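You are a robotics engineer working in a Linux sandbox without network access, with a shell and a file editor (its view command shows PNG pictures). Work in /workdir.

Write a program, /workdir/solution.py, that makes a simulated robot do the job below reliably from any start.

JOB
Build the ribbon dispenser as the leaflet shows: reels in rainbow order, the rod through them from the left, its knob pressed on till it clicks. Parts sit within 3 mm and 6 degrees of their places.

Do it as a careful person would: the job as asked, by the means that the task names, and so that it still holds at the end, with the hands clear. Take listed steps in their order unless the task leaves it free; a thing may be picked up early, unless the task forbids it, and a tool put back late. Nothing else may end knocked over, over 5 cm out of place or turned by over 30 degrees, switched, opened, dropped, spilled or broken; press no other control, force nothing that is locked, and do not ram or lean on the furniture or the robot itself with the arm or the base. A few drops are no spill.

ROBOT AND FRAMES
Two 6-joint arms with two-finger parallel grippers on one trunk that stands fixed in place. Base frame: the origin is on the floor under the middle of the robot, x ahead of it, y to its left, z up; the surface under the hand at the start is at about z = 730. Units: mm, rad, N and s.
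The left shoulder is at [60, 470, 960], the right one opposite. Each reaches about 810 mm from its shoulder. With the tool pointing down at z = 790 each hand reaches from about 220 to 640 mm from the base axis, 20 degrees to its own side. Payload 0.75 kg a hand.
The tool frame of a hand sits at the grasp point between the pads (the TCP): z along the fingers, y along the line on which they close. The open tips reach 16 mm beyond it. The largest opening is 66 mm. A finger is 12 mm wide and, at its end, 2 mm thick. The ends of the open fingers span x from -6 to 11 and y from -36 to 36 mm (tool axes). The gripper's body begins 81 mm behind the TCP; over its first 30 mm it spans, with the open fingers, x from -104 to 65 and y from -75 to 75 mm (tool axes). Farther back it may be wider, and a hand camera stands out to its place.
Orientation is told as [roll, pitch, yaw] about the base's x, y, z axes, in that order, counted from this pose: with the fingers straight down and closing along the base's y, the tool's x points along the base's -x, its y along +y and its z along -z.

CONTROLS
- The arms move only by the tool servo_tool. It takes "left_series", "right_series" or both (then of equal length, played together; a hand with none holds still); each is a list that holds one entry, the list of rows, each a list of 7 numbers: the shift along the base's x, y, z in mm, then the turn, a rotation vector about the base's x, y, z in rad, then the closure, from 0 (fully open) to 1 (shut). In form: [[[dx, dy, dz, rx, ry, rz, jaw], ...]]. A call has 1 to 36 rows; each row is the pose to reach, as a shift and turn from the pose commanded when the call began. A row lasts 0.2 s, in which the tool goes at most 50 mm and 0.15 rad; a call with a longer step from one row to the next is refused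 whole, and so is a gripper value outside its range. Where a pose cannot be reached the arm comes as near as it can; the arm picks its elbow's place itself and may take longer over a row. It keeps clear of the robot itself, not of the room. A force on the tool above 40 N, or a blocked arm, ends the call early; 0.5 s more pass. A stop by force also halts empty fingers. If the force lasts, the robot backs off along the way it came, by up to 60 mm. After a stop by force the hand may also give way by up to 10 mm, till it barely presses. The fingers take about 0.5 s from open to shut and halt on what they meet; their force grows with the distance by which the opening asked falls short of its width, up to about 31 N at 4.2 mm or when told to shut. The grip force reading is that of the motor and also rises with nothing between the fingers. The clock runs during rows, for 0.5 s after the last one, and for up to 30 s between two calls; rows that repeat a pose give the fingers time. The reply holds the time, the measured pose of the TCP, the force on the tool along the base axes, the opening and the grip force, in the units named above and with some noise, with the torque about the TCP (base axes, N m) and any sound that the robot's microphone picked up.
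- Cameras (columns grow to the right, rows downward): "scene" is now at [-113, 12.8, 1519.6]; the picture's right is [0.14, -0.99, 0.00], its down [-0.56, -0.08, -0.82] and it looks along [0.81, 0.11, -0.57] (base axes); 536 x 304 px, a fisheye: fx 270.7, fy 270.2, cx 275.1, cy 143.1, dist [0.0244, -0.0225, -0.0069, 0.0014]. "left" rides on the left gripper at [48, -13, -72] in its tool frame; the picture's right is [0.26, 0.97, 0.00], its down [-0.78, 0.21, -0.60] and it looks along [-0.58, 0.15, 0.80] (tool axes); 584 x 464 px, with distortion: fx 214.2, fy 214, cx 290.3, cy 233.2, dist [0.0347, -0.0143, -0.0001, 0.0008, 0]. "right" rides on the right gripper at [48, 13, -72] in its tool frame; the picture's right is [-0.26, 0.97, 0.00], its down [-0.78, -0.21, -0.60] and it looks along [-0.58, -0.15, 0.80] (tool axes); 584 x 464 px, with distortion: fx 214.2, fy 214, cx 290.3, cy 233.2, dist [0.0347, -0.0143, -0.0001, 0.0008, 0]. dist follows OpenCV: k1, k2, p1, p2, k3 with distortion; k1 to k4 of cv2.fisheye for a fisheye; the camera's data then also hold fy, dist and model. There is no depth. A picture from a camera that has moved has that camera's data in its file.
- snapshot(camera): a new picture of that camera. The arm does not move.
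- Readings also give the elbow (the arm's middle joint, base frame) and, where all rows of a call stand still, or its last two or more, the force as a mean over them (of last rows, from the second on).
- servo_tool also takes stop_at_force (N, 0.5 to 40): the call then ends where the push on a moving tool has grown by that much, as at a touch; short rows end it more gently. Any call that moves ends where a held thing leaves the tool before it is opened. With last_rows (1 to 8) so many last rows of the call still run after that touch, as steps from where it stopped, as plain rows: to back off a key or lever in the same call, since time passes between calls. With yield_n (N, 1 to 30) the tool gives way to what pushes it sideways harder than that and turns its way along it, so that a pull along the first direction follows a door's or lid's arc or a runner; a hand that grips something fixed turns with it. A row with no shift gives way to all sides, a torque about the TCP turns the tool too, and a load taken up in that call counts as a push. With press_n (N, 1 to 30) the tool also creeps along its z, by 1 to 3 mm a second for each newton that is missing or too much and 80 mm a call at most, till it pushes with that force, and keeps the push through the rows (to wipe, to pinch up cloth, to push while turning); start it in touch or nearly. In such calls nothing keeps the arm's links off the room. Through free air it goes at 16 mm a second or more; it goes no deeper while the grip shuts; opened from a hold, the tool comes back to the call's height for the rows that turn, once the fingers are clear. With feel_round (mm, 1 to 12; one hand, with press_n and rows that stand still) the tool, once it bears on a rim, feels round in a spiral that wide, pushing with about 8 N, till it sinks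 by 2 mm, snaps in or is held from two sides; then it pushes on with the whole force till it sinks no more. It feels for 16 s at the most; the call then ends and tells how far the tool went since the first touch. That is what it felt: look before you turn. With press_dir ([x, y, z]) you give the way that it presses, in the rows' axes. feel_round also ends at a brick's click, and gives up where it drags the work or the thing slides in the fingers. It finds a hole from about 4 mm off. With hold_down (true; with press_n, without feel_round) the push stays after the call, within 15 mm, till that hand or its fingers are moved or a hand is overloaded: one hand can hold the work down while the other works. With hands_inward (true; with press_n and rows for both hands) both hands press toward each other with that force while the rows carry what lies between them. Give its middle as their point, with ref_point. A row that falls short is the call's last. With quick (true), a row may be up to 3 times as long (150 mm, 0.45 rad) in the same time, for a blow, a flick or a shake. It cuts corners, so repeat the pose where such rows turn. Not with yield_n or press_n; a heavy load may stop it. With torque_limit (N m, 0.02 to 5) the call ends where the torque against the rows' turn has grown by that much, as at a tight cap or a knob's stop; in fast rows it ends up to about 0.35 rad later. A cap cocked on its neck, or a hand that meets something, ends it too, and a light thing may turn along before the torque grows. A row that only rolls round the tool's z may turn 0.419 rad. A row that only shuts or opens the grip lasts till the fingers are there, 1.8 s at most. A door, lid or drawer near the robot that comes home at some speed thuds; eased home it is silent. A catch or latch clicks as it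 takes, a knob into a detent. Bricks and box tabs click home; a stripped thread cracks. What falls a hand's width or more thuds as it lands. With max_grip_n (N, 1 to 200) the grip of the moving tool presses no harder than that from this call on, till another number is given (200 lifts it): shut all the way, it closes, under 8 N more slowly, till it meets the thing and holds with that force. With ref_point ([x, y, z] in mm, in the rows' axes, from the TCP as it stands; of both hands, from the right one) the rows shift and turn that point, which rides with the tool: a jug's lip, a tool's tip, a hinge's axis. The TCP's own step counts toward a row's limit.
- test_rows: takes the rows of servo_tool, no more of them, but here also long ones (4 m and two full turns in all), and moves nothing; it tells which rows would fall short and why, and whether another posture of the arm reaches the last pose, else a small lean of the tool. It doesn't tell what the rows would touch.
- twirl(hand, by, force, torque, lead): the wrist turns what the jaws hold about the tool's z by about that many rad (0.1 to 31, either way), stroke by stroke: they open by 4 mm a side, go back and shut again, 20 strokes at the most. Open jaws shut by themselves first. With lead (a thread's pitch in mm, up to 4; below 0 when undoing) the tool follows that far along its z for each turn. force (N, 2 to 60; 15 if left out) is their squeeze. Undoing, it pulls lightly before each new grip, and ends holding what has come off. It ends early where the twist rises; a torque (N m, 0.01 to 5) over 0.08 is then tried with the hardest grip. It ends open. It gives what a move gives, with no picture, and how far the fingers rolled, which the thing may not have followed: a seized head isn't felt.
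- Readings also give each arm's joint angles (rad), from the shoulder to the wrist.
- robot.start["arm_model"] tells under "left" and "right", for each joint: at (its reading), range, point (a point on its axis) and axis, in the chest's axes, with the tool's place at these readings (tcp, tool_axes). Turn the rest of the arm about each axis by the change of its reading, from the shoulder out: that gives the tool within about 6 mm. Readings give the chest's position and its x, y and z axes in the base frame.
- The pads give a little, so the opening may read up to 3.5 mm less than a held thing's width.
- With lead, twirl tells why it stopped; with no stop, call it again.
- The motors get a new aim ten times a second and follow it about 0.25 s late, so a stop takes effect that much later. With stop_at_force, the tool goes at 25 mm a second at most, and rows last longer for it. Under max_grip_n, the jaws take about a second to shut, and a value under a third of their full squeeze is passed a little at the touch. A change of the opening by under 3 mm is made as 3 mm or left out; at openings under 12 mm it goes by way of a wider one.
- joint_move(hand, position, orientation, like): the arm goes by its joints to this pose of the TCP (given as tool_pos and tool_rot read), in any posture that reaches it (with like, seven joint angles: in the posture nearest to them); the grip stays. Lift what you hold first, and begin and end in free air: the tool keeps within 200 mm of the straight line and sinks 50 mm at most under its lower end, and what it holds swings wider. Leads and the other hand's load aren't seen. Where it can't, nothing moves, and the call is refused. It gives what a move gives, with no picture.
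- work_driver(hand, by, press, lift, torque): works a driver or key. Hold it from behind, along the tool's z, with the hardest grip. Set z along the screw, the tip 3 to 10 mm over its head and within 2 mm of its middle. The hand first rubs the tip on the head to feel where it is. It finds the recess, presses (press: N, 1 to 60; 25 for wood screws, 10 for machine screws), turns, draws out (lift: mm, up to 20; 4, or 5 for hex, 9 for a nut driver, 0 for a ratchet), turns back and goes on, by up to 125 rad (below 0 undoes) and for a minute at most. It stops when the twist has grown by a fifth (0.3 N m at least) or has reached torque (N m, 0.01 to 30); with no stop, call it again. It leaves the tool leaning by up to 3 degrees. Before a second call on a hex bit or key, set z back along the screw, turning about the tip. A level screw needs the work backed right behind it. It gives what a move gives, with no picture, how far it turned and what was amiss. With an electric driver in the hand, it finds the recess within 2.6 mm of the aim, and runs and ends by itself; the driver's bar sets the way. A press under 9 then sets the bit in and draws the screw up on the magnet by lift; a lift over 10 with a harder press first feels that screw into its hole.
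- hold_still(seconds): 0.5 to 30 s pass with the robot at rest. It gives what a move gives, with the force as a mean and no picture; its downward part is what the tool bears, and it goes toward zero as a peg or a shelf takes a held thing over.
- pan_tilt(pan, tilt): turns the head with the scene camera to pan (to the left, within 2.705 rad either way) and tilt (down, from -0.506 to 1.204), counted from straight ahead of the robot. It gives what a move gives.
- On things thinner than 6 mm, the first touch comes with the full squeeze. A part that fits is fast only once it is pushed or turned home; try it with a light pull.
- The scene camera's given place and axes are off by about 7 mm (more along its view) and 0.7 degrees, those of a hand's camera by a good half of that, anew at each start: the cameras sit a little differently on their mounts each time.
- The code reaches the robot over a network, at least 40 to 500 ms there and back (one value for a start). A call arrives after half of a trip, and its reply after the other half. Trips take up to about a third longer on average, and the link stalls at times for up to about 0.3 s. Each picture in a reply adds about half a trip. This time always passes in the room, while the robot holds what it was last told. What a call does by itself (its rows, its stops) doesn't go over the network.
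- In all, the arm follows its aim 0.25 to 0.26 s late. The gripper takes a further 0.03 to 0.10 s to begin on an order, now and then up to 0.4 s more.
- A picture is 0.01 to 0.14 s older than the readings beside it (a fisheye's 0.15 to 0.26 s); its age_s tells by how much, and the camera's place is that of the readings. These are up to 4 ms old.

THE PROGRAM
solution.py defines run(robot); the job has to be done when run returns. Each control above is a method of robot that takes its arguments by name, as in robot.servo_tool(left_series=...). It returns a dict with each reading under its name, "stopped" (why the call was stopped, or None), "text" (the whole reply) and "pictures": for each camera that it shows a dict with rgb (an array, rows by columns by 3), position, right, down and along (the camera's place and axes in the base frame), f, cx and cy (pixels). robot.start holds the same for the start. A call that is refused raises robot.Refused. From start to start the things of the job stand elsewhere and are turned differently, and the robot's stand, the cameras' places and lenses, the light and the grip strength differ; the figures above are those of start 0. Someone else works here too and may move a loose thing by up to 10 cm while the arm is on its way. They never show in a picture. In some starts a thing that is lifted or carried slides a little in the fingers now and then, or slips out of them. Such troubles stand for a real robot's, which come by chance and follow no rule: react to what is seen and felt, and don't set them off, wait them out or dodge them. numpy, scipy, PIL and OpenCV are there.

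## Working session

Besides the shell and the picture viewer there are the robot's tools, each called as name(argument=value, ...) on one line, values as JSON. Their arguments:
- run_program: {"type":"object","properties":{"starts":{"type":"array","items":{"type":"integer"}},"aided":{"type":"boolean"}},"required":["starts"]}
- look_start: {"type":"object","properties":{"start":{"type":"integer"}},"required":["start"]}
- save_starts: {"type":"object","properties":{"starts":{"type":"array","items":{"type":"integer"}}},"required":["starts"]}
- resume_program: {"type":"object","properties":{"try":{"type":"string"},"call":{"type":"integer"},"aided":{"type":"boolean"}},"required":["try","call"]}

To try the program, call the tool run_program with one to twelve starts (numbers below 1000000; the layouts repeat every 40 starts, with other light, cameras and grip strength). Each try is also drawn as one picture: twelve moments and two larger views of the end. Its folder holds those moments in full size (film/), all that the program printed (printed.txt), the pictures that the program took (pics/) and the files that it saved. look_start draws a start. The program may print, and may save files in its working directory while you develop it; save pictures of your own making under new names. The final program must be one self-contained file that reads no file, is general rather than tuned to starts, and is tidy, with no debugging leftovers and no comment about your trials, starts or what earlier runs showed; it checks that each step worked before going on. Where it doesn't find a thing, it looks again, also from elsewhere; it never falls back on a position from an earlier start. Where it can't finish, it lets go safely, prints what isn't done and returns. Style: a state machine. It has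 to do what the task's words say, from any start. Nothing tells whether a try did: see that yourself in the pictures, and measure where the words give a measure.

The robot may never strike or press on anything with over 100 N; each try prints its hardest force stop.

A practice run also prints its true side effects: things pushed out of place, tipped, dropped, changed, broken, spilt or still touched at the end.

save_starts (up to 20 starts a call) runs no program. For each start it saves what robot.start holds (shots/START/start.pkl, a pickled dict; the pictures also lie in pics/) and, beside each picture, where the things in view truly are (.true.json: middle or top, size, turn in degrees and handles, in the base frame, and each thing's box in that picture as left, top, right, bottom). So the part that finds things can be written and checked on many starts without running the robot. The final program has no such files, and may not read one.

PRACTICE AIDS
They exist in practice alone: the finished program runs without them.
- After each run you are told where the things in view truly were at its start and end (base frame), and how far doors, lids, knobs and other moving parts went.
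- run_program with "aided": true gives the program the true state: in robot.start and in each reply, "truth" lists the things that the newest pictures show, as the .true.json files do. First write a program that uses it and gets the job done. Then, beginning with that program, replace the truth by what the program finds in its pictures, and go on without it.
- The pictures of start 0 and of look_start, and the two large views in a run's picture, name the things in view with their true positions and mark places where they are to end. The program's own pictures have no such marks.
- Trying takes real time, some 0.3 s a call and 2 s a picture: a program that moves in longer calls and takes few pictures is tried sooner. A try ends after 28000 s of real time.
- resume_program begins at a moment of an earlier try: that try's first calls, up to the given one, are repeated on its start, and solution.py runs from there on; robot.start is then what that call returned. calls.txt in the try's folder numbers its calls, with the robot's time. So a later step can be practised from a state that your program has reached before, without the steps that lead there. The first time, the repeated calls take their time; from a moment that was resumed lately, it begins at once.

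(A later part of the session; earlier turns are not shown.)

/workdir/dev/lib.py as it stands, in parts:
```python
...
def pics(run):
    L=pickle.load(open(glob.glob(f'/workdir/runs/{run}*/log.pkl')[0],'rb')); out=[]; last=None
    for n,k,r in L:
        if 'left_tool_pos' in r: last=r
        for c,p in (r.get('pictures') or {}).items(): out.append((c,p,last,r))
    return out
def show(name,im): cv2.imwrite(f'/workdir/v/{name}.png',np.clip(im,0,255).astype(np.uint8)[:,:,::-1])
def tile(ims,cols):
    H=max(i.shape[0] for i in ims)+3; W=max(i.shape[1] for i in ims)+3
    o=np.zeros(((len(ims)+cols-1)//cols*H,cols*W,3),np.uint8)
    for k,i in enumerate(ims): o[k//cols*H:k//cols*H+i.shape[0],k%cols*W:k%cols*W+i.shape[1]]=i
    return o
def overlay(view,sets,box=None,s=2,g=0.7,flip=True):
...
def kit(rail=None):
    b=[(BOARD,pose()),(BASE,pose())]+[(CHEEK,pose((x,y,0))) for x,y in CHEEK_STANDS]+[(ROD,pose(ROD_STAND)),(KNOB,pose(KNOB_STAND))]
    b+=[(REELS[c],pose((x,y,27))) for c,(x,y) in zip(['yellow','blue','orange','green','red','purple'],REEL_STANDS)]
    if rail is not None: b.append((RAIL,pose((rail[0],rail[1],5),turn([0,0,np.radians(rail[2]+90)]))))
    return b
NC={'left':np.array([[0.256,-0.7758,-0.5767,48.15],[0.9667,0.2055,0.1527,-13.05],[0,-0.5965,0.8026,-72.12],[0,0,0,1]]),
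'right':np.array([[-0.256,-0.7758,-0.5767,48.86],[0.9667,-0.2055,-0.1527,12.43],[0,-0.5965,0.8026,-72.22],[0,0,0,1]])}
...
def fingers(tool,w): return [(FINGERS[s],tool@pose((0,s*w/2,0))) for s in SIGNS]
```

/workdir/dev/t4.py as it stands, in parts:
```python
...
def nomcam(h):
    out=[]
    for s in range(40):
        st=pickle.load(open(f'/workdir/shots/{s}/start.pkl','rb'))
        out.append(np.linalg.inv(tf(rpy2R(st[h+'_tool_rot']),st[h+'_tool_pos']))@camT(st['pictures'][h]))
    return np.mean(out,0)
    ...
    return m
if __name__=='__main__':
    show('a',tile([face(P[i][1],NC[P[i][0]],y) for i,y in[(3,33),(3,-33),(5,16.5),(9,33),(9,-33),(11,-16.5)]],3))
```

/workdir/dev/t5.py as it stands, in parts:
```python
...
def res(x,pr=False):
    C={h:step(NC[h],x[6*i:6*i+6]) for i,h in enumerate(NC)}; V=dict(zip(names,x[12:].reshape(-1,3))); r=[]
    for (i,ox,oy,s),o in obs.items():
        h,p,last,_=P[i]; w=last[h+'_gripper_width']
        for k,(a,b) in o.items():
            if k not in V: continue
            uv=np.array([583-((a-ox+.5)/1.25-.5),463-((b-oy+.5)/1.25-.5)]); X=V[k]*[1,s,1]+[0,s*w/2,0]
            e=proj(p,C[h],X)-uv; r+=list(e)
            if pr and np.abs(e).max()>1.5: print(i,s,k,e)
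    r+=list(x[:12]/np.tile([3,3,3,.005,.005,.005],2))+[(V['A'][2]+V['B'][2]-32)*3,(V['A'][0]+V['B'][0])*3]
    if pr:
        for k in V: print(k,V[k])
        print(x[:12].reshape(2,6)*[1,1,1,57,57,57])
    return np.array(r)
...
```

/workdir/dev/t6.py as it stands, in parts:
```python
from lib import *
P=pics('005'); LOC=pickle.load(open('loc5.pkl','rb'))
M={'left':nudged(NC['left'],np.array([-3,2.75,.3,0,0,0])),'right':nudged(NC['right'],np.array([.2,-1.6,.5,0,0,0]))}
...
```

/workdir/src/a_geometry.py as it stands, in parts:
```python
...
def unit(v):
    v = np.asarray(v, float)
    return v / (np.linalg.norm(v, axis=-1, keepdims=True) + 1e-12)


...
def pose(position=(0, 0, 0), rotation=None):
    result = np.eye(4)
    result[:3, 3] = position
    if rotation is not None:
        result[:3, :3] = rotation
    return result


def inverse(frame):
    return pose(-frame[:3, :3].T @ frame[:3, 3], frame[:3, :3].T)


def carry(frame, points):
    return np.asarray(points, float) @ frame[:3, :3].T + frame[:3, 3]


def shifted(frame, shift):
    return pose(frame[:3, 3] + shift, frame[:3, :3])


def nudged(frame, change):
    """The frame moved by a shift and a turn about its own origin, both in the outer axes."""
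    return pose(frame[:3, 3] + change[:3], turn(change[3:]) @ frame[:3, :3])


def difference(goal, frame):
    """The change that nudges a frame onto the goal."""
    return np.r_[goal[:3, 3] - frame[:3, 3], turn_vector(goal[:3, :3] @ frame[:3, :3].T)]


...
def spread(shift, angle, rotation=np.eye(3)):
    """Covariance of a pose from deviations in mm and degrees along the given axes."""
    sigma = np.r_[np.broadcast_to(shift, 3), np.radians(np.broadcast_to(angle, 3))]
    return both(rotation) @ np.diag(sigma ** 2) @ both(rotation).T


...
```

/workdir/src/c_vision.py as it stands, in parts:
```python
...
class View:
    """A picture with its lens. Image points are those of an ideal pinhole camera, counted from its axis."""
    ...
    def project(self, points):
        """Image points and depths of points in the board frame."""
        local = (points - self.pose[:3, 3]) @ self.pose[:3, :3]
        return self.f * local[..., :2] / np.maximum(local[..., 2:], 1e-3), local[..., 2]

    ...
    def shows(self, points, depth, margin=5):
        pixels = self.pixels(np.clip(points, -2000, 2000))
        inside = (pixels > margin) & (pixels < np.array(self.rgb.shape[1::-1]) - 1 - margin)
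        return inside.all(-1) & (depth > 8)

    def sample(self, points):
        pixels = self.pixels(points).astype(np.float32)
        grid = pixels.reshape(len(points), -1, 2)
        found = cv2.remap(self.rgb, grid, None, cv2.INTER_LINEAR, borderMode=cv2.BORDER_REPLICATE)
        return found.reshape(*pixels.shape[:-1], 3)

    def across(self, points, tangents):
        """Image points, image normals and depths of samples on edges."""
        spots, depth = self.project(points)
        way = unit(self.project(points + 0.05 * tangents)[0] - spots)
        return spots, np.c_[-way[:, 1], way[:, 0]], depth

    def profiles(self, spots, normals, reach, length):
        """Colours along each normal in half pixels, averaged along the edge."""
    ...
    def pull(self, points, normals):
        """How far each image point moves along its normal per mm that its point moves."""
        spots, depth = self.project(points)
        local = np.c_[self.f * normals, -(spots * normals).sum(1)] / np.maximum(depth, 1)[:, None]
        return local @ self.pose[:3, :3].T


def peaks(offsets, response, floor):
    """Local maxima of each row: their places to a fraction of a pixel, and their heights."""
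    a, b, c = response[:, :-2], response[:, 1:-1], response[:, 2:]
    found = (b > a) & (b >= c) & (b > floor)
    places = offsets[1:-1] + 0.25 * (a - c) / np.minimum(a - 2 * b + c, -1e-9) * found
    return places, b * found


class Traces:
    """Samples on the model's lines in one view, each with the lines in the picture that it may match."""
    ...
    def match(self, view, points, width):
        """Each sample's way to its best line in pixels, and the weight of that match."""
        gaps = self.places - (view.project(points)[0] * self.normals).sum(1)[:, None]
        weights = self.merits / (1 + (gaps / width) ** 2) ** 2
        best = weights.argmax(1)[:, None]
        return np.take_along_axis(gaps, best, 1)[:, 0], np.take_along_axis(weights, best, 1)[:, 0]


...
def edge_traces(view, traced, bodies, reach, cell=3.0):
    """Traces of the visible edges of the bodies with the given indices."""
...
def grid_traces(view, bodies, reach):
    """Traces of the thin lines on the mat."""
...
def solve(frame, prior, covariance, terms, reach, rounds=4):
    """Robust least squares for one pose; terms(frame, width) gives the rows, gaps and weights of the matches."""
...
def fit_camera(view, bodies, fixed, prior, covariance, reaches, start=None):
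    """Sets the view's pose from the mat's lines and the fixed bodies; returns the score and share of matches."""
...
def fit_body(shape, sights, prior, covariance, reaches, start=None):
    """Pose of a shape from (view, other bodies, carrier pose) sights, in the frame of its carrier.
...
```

View /workdir/v/a.png

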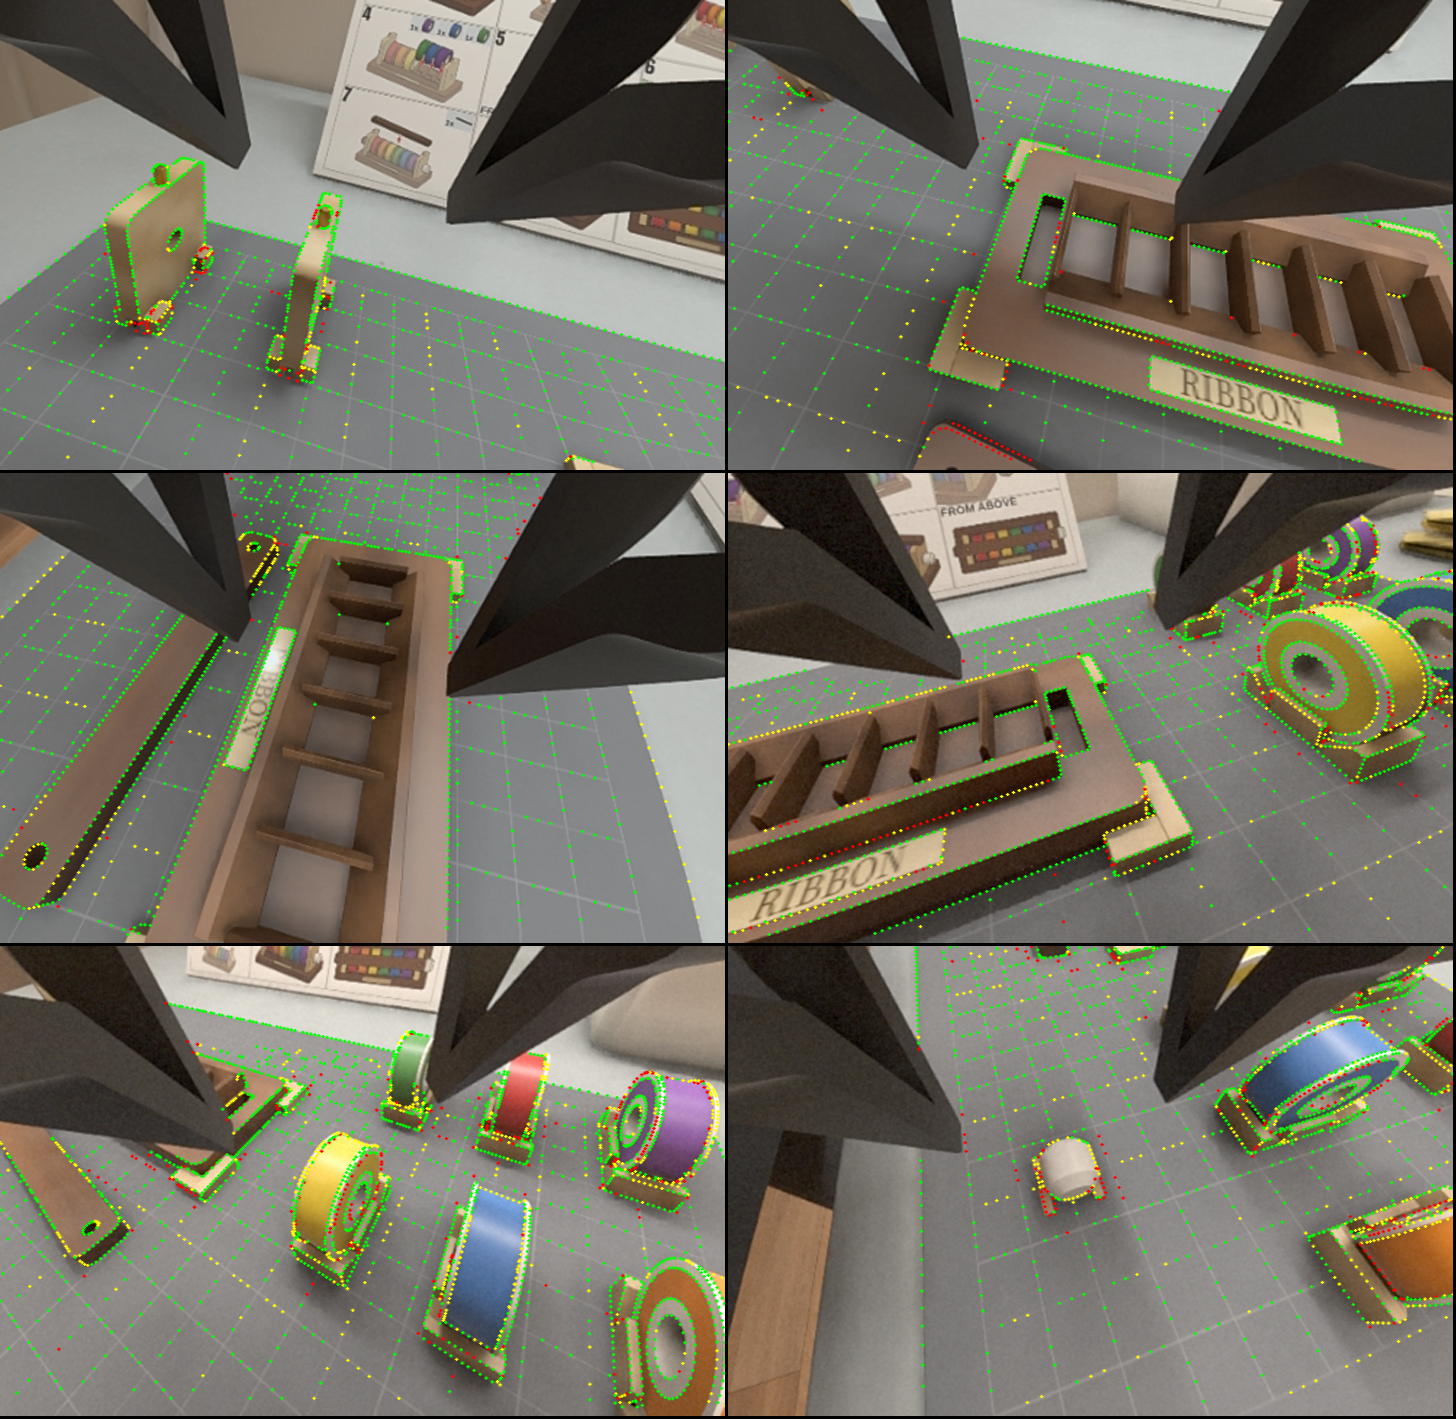

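```bash
cd /workdir/dev; cat > refine.py <<'EOF'
from lib import *
from scipy.spatial import cKDTree
import collections
P=pics('005'); LOC=pickle.load(open('loc5.pkl','rb'))
M={'left':nudged(NC['left'],np.array([-3,2.75,.3,0,0,0])),'right':nudged(NC['right'],np.array([.2,-1.6,.5,0,0,0]))}
names=['board','base','cheek','cheek','rod','knob']+['reel']*6+['rail']
B0=kit((-82,8,-96)); n=len(B0); V={}
for i in LOC:
    c,p,_,_=P[i]; v=View(p); F=fingers(LOC[i]@inverse(M[c]),66)
    fit_camera(v,B0+F,[0,1],LOC[i],spread(3,1),(3,2)); V[i]=(v,F)
pickle.dump({i:V[i][0].pose for i in V},open('loc5b.pkl','wb'))
for k in range(1,n):
    sh,T=B0[k]; S=[(v,B0[:k]+B0[k+1:]+F,np.eye(4)) for v,F in V.values() if np.linalg.norm(v.pose[:3,3]-T[:3,3])<230]
    T1,C,sc,share=fit_body(sh,S,T,spread(2,2),(3,2)); B0[k]=(sh,T1); print(names[k],difference(T1,T)*[1,1,1,57,57,57],round(share,2))
acc=collections.defaultdict(lambda:[0,0]); rows=collections.defaultdict(list)
for i,(v,F) in V.items():
    t=grid_traces(v,B0+F,2); gap,w=t.match(v,t.points,1.); pl=v.pull(t.points,t.normals)
    for p,g,ww,q in zip(t.points,gap,w,pl):
        ax=0 if abs((p[0]+190)%20)<.01 else 1; a=acc[(ax,p[ax])]; a[0]+=ww*g*q[ax]; a[1]+=ww*q[ax]**2
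    for k in range(n):
        sh,T=B0[k]; t=edge_traces(v,[k],B0+F,2.5)
        if not len(t.points): continue
        gap,w=t.match(v,t.points,1.5); pl=v.pull(t.points,t.normals)@T[:3,:3]
        idx=cKDTree(sh.edges[:,:3]).query(carry(inverse(T),t.points))[1]
        sp=v.project(t.points)[0]; a=v.sample(sp+3*t.normals).sum(1); b=v.sample(sp-3*t.normals).sum(1); pol=(b-a)/(a+b)
        for j,g,ww,q,po in zip(idx,gap,w,pl,pol):
            if ww<.01: continue
            e=sh.edges[j]; pc=sh.pieces[sh.owner[j]]; o=sh.owner[j]
            def key(nn):
                if len(pc.planes)>14 and not(names[k] in('base','rail','cheek') and o==0):
                    ax=2 if names[k]=='rail' or pc.colour=='brass' else 1
                    return ('ax',round(nn[ax],1)+0.)
                return tuple(np.round(nn,1)+0.) if np.abs(nn).max()>.99 or len(pc.planes)<=14 else ('corner',)
            if e[6:9]@e[9:]>.87: d={key(e[6:9]):0.}; d[key(e[6:9])]+=q@unit(e[6:9]+e[9:])
            else:
                c=q@np.linalg.inv(np.array([e[6:9],e[9:],e[3:6]])); d=collections.defaultdict(float); d[key(e[6:9])]+=c[0]; d[key(e[9:])]+=c[1]
            rows[(names[k],o)].append((dict(d),g,ww,po))
for ax in(0,1): print([(int(k[1]),round(float(a[0]/a[1]),2)) for k,a in sorted(acc.items()) if k[0]==ax])
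allr=np.array([(g,w,po) for R in rows.values() for d,g,w,po in R]); print('bias to dark',(allr[:,0]*allr[:,1]*allr[:,2]).sum()/(allr[:,1]*allr[:,2]**2).sum())
for (nm,o),R in sorted(rows.items()):
    ks=sorted({k for d,*_ in R for k in d},key=str); A=np.array([[d.get(k,0) for k in ks] for d,*_ in R]); g=np.array([r[1] for r in R]); w=np.array([r[2] for r in R])
    H=A.T@(A*w[:,None])+np.eye(len(ks)); x=np.linalg.solve(H,A.T@(g*w)); s=np.sqrt(np.diag(np.linalg.inv(H)))
    pc=B0[names.index(nm)][0].pieces[o]
    out=' '.join(f"{'/'.join(str(u) if isinstance(u,str) else '%g'%u for u in k)}:{xx:+.2f}" for k,xx,ss in zip(ks,x,s) if ss<.15 and abs(xx)>.12)
    if out and not(nm=='board' and o>0 and (pc.middle[1]<-185 and pc.middle[0]>-100)): print(nm,o,pc.middle.round(),out)
EOF
time python3 refine.py
```

```text
base [ 0.03  0.08  0.02  0.01 -0.07 -0.01] 0.75
cheek [ 0.2   0.07  0.17 -0.01 -0.4  -0.11] 0.7
cheek [ 0.1   0.04  0.2  -0.08 -0.18 -0.09] 0.74
rod [ 0.13  0.21 -0.23  0.04 -3.55  0.06] 0.71
knob [ 0.54 -0.4  -0.12 -0.62 -0.05  0.27] 0.65
reel [ 0.05  0.15  0.3  -0.11 -0.   -0.08] 0.62
reel [ 0.16  0.09  0.19  0.02  0.4  -0.14] 0.6
reel [-0.01  0.2   0.52 -0.25  0.75 -0.21] 0.62
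reel [ 0.25  0.13  0.22 -0.    0.08 -0.02] 0.63
reel [ 0.29  0.02  0.21 -0.01  0.02  0.01] 0.6
reel [-0.52  0.07  1.   -0.23 -0.12 -0.4 ] 0.65
rail [ 0.08  0.11 -0.04 -0.02  0.01 -0.4 ] 0.8
[(-170, -0.04), (-150, -0.04), (-130, -0.05), (-110, -0.06), (-90, -0.08), (-70, 0.3), (-50, -0.11), (-30, -0.1), (-10, 0.3), (10, -0.09), (30, -0.07), (50, -0.04), (70, -0.02), (90, 0.02), (110, 0.09)]
[(-320, 0.03), (-300, -0.2), (-280, 0.1), (-260, -0.12), (-240, -0.27), (-220, -0.01), (-200, -0.26), (-180, 0.08), (-160, -0.21), (-140, 0.14), (-120, -0.14), (-100, 0.16), (-80, -0.08), (-60, -0.32), (-40, 0.01), (-20, -0.25), (0, 0.04), (20, -0.18), (40, 0.14), (60, -0.11), (80, 0.14), (100, -0.1), (120, -0.39), (140, 0.02), (160, -0.26), (180, 0.08), (200, -0.2), (220, 0.14), (240, 0.53), (260, 0.2), (280, -0.06), (300, -0.32), (320, 0.06), (340, -0.22), (360, 0.13)]
bias to dark 0.10282116003510247
base 0 [0. 0. 8.] corner:+0.22
base 1 [-34.   0.  16.] 0/0/-1:-0.70 0/0/1:+0.16
base 2 [  0. -76.  16.] 0/0/-1:-0.29 0/0/1:-0.27
base 3 [-19.   0.  22.] 0/-1/0:+0.13 0.8/0/0.6:+0.17
base 4 [ 0. 76. 16.] 0/0/-1:-0.23 0/0/1:-0.25
base 5 [19.  0. 22.] 1/0/0:+0.31
board 0 [-30.  20.  -3.] -1/0/0:-0.13 0/0/1:-0.29
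board 1 [ -38. -100.    4.] 0/1/0:-0.13 1/0/0:-0.17
board 2 [-46. -86.   4.] 1/0/0:-0.22
board 3 [ 56. 221.   5.] 0/-1/0:-0.36
board 4 [ 56. 301.   5.] 0/-1/0:-0.27
board 5 [-38. 100.   4.] 0/-1/0:-0.30 1/0/0:-0.22
board 6 [-46.  86.   4.] 0/-1/0:-0.24 1/0/0:-0.27
board 7 [ 56. 239.   5.] -1/0/0:+0.16
board 9 [  38. -100.    4.] -1/0/0:-0.15 0/0/1:+0.19 0/1/0:-0.12
board 10 [ 46. -86.   4.] 0/1/0:-0.14
board 13 [ 38. 100.   4.] -1/0/0:-0.16 0/-1/0:-0.28 0/0/1:+0.16
board 17 [-105.  200.    8.] -1/0/0:-0.26 0/-1/0:-0.23 0/0/1:-0.29 0/1/0:-0.15
board 18 [-105.  300.    8.] -1/0/0:-0.12 0/-1/0:-0.20
board 19 [-140. -240.    1.] -1/0/0:+0.38 1/0/0:-0.37
board 20 [ -42. -180.    6.] 0/-1/0:-0.13
board 32 [-87. 200.   8.] 0/-1/0:-0.30 0/0/1:-0.23 1/0/0:+0.27
board 33 [-87. 300.   8.] 0/-1/0:-0.23 0/0/1:-0.21 1/0/0:+0.22
board 34 [-118. -240.    1.] 1/0/0:-0.72
board 36 [ -25. -168.    6.] 0/0/1:-0.13
board 42 [  75. -168.    6.] 0/0/1:+0.12
cheek 0 [ 0.  0. 42.] 0/0/1:+0.24 0.2/0/1:+0.18 0.6/0/0.8:+0.12 1/0/0:+0.22
cheek 2 [ 0.  0. 78.] ax/-1:-0.33 ax/0.6:-0.13
cheek 3 [ 0.  0. 39.] ax/1:+0.15
knob 0 [  0. -10.   0.] ax/-0.6:+0.25
knob 1 [ 0. -0.  0.] ax/1:-0.17
rail 0 [0. 0. 0.] corner:+0.20 0/0/-1:-0.13
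reel 0 [ 0. -8.  0.] ax/1:-0.12
reel 2 [0. 0. 0.] ax/-1:+0.30 ax/0:+0.14 ax/1:+0.14
reel 3 [0. 0. 0.] ax/0:-0.13
rod 0 [  0. -88.   0.] ax/-0.6:-0.19
rod 1 [0. 9. 0.] ax/0.6:+0.19 ax/1:-0.24
real	0m20.953s
user	0m23.285s
sys	0m1.222s
```

```bash
cd /workdir/dev; cat > fing.py <<'EOF'
from lib import *
from scipy.optimize import least_squares
# lines on the +y finger: start, end, a point on the darker side
LINES=[[(-5.0,0.1,15),(-23.5,6,-46),(0,3,-15)],[(-4.5,0,16),(4.5,0,16),(0,1,5)],[(5.2,2.3,15),(14,12,-25),(0,3,-10)],
 [(-1.2,2,-5),(-19,6.7,-53),(0,5,-40)],[(-18.5,6.85,-55.4),(-8,6.85,-55.4),(-10,5,-45)],[(2,6.85,-55.4),(12,6.85,-55.4),(5,7,-60)],
 [(2.5,2.9,-16),(8.3,5,-42),(12,4,-25)]]
LINES=np.array(LINES,float)
def samples(L,w):
    out=[]
    for s in(-1,1):
        for k,(a,b,c) in enumerate(L):
            n=max(6,int(np.linalg.norm(LINES[k,1]-LINES[k,0])/1.5)); t=(np.arange(n)+.5)/n; m=np.array([1,s,1]); o=np.array([0,s*w/2,0])
            out.append(np.c_[(a+t[:,None]*(b-a))*m+o,np.tile(unit(b-a)*m,(n,1)),np.tile(c*m+o,(n,1)),np.full(n,k),t,np.full(n,s)])
    return np.vstack(out)
def traces(v,L,w,reach):
    S=samples(L,w); sp,nr,d=v.across(S[:,:3],S[:,3:6]); ok=v.shows(sp,d); 
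    near=np.sign(v.pose[1,3])==S[:,11]
    ok&=~(near&(S[:,9]>=5)); S,sp,nr=S[ok],sp[ok],nr[ok]
    nr*=np.sign(((sp-v.project(S[:,6:9])[0])*nr).sum(1))[:,None]
    off,col=v.profiles(sp,nr,reach+3,2.5); g=col.mean(2); sl=2*gaussian_filter1d(g,1.8,axis=1,order=1,mode='nearest')
    pl,h=peaks(off,sl,0.6); rel=h/(g[:,1:-1]+8); dark=np.minimum(g[:,1:-1],np.roll(g,5,1)[:,1:-1])<75
    t=Traces(S[:,:3],sp,nr,pl,(np.abs(pl)<=reach)*dark*rel**2/(rel**2+.06**2)); t.S=S; return t
def fitcam(v,L,w,prior,reaches):
    for reach in reaches:
        t=traces(v,L,w,reach)
        def terms(f,width):
            v.pose=f; p=-v.pull(t.points,t.normals); return (np.c_[p,np.cross(t.points-f[:3,3],p)],*t.match(v,t.points,width))
        v.pose,C=solve(v.pose,prior,spread(3,.3),terms,reach)
    return t.match(v,t.points,1)[1].sum()
if __name__=='__main__':
    D=[]
    for s in range(40):
        st=pickle.load(open(f'/workdir/shots/{s}/start.pkl','rb'))
        for h in NC: D.append((h,(s,h),View(st['pictures'][h]),66.))
    P=pics('006')
    for i in(3,4,5,9,10,11): D.append((P[i][0],(23,P[i][0]),View(P[i][1]),P[i][2][P[i][0]+'_gripper_width']))
    L=LINES.copy(); cams={}
    for h,k,v,w in D:
        if k in cams: continue
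        best=None
        for d in [(0,0,0)]+list(itertools.product((-3,3),(-3,3),(0,))):
            v.pose=shifted(NC[h],d); sc=fitcam(v,L,w,NC[h],(14,8,4))
            if best is None or sc>best[0]: best=(sc,v.pose)
        cams[k]=best[1]
    keys=list(cams)
    for it,reach in enumerate((5,4,3,2,2,2)):
        N=len(keys)*6; H=np.zeros((N+len(L)*6,)*2); g=np.zeros(len(H)); scs=[]
        for h,k,v,w in D:
            v.pose=cams[k]; t=traces(v,L,w,reach); gap,wt=t.match(v,t.points,reach*.4); scs.append(t.match(v,t.points,1)[1].sum()); p=v.pull(t.points,t.normals)
            J=np.zeros((len(gap),len(H))); j=keys.index(k)*6; J[:,j:j+6]=np.c_[-p,np.cross(t.points-v.pose[:3,3],-p)]
            pm=p*np.c_[np.ones(len(p)),t.S[:,11],np.ones(len(p))]
            for r in range(len(p)):
                c=N+int(t.S[r,9])*6; J[r,c:c+3]=pm[r]*(1-t.S[r,10]); J[r,c+3:c+6]=pm[r]*t.S[r,10]
            H+=J.T@(J*wt[:,None]); g+=J.T@(gap*wt)
        K=np.linalg.inv(spread(2.5,.25))
        for j,k in enumerate(keys): H[6*j:6*j+6,6*j:6*j+6]+=K; g[6*j:6*j+6]+=K@difference(NC[k[1]],cams[k])
        H[N:,N:]+=np.eye(len(L)*6)*.05; g[N:]+=.05*(LINES-L)[:,:2].ravel()
        x=np.linalg.solve(H,g)
        for j,k in enumerate(keys): cams[k]=nudged(cams[k],x[6*j:6*j+6])
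        L[:,:2]+=x[N:].reshape(-1,2,3); print(np.percentile(scs,[0,10,50,90]))
    print(np.round(L[:,:2],2).tolist())
    for h in NC:
        E=np.array([difference(cams[k],NC[h]) for k in keys if k[1]==h])*[1,1,1,57,57,57]; print(h,E.mean(0),E.std(0),np.abs(E).max(0), difference(cams[(23,h)],NC[h])*[1,1,1,57,57,57])
    pickle.dump((L,cams),open('fing.pkl','wb'))
    ims=[]
    for i in(0,7,80,82,83,85):
        h,k,v,w=D[i]; v.pose=cams[k]; ims.append(overlay(v,[traces(v,L,w,2)],(0,0,584,320),1.2,.5))
    show('a',tile(ims,2))
EOF
time python3 fing.py
```

```text
[ 63.17  79.24 112.39 122.77]
[ 65.24  94.83 163.34 172.87]
[ 64.18  99.51 177.12 194.08]
[ 64.14 101.38 191.67 214.99]
[ 63.75 100.85 201.51 217.93]
[ 63.32 102.   205.58 219.34]
[[[-2.5, 0.23, 14.12], [-23.96, 6.12, -45.82]], [[-4.48, 0.37, 16.22], [4.48, -0.22, 16.36]], [[7.79, 3.89, 15.97], [17.98, 12.64, -23.83]], [[0.26, 2.37, -5.48], [-16.88, 7.01, -53.72]], [[-18.5, 7.16, -55.25], [-8.01, 7.27, -55.23]], [[2.0, 7.46, -55.23], [12.0, 7.46, -55.23]], [[4.6, 3.89, -15.5], [9.9, 5.77, -41.62]]]
left [ 0.49  0.69 -0.39 -0.04 -0.   -0.04] [2.76 2.28 2.95 0.19 0.15 0.18] [6.62 4.4  6.51 0.46 0.3  0.47] [ 0.04  1.89  0.21  0.15 -0.09 -0.38]
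right [-0.61  0.13  0.37 -0.    0.   -0.01] [1.87 2.45 2.09 0.22 0.22 0.13] [4.8  5.02 5.8  0.55 0.58 0.29] [ 3.2  -0.56  0.43 -0.35  0.34 -0.29]
real	0m19.402s
user	0m20.601s
sys	0m2.900s
```

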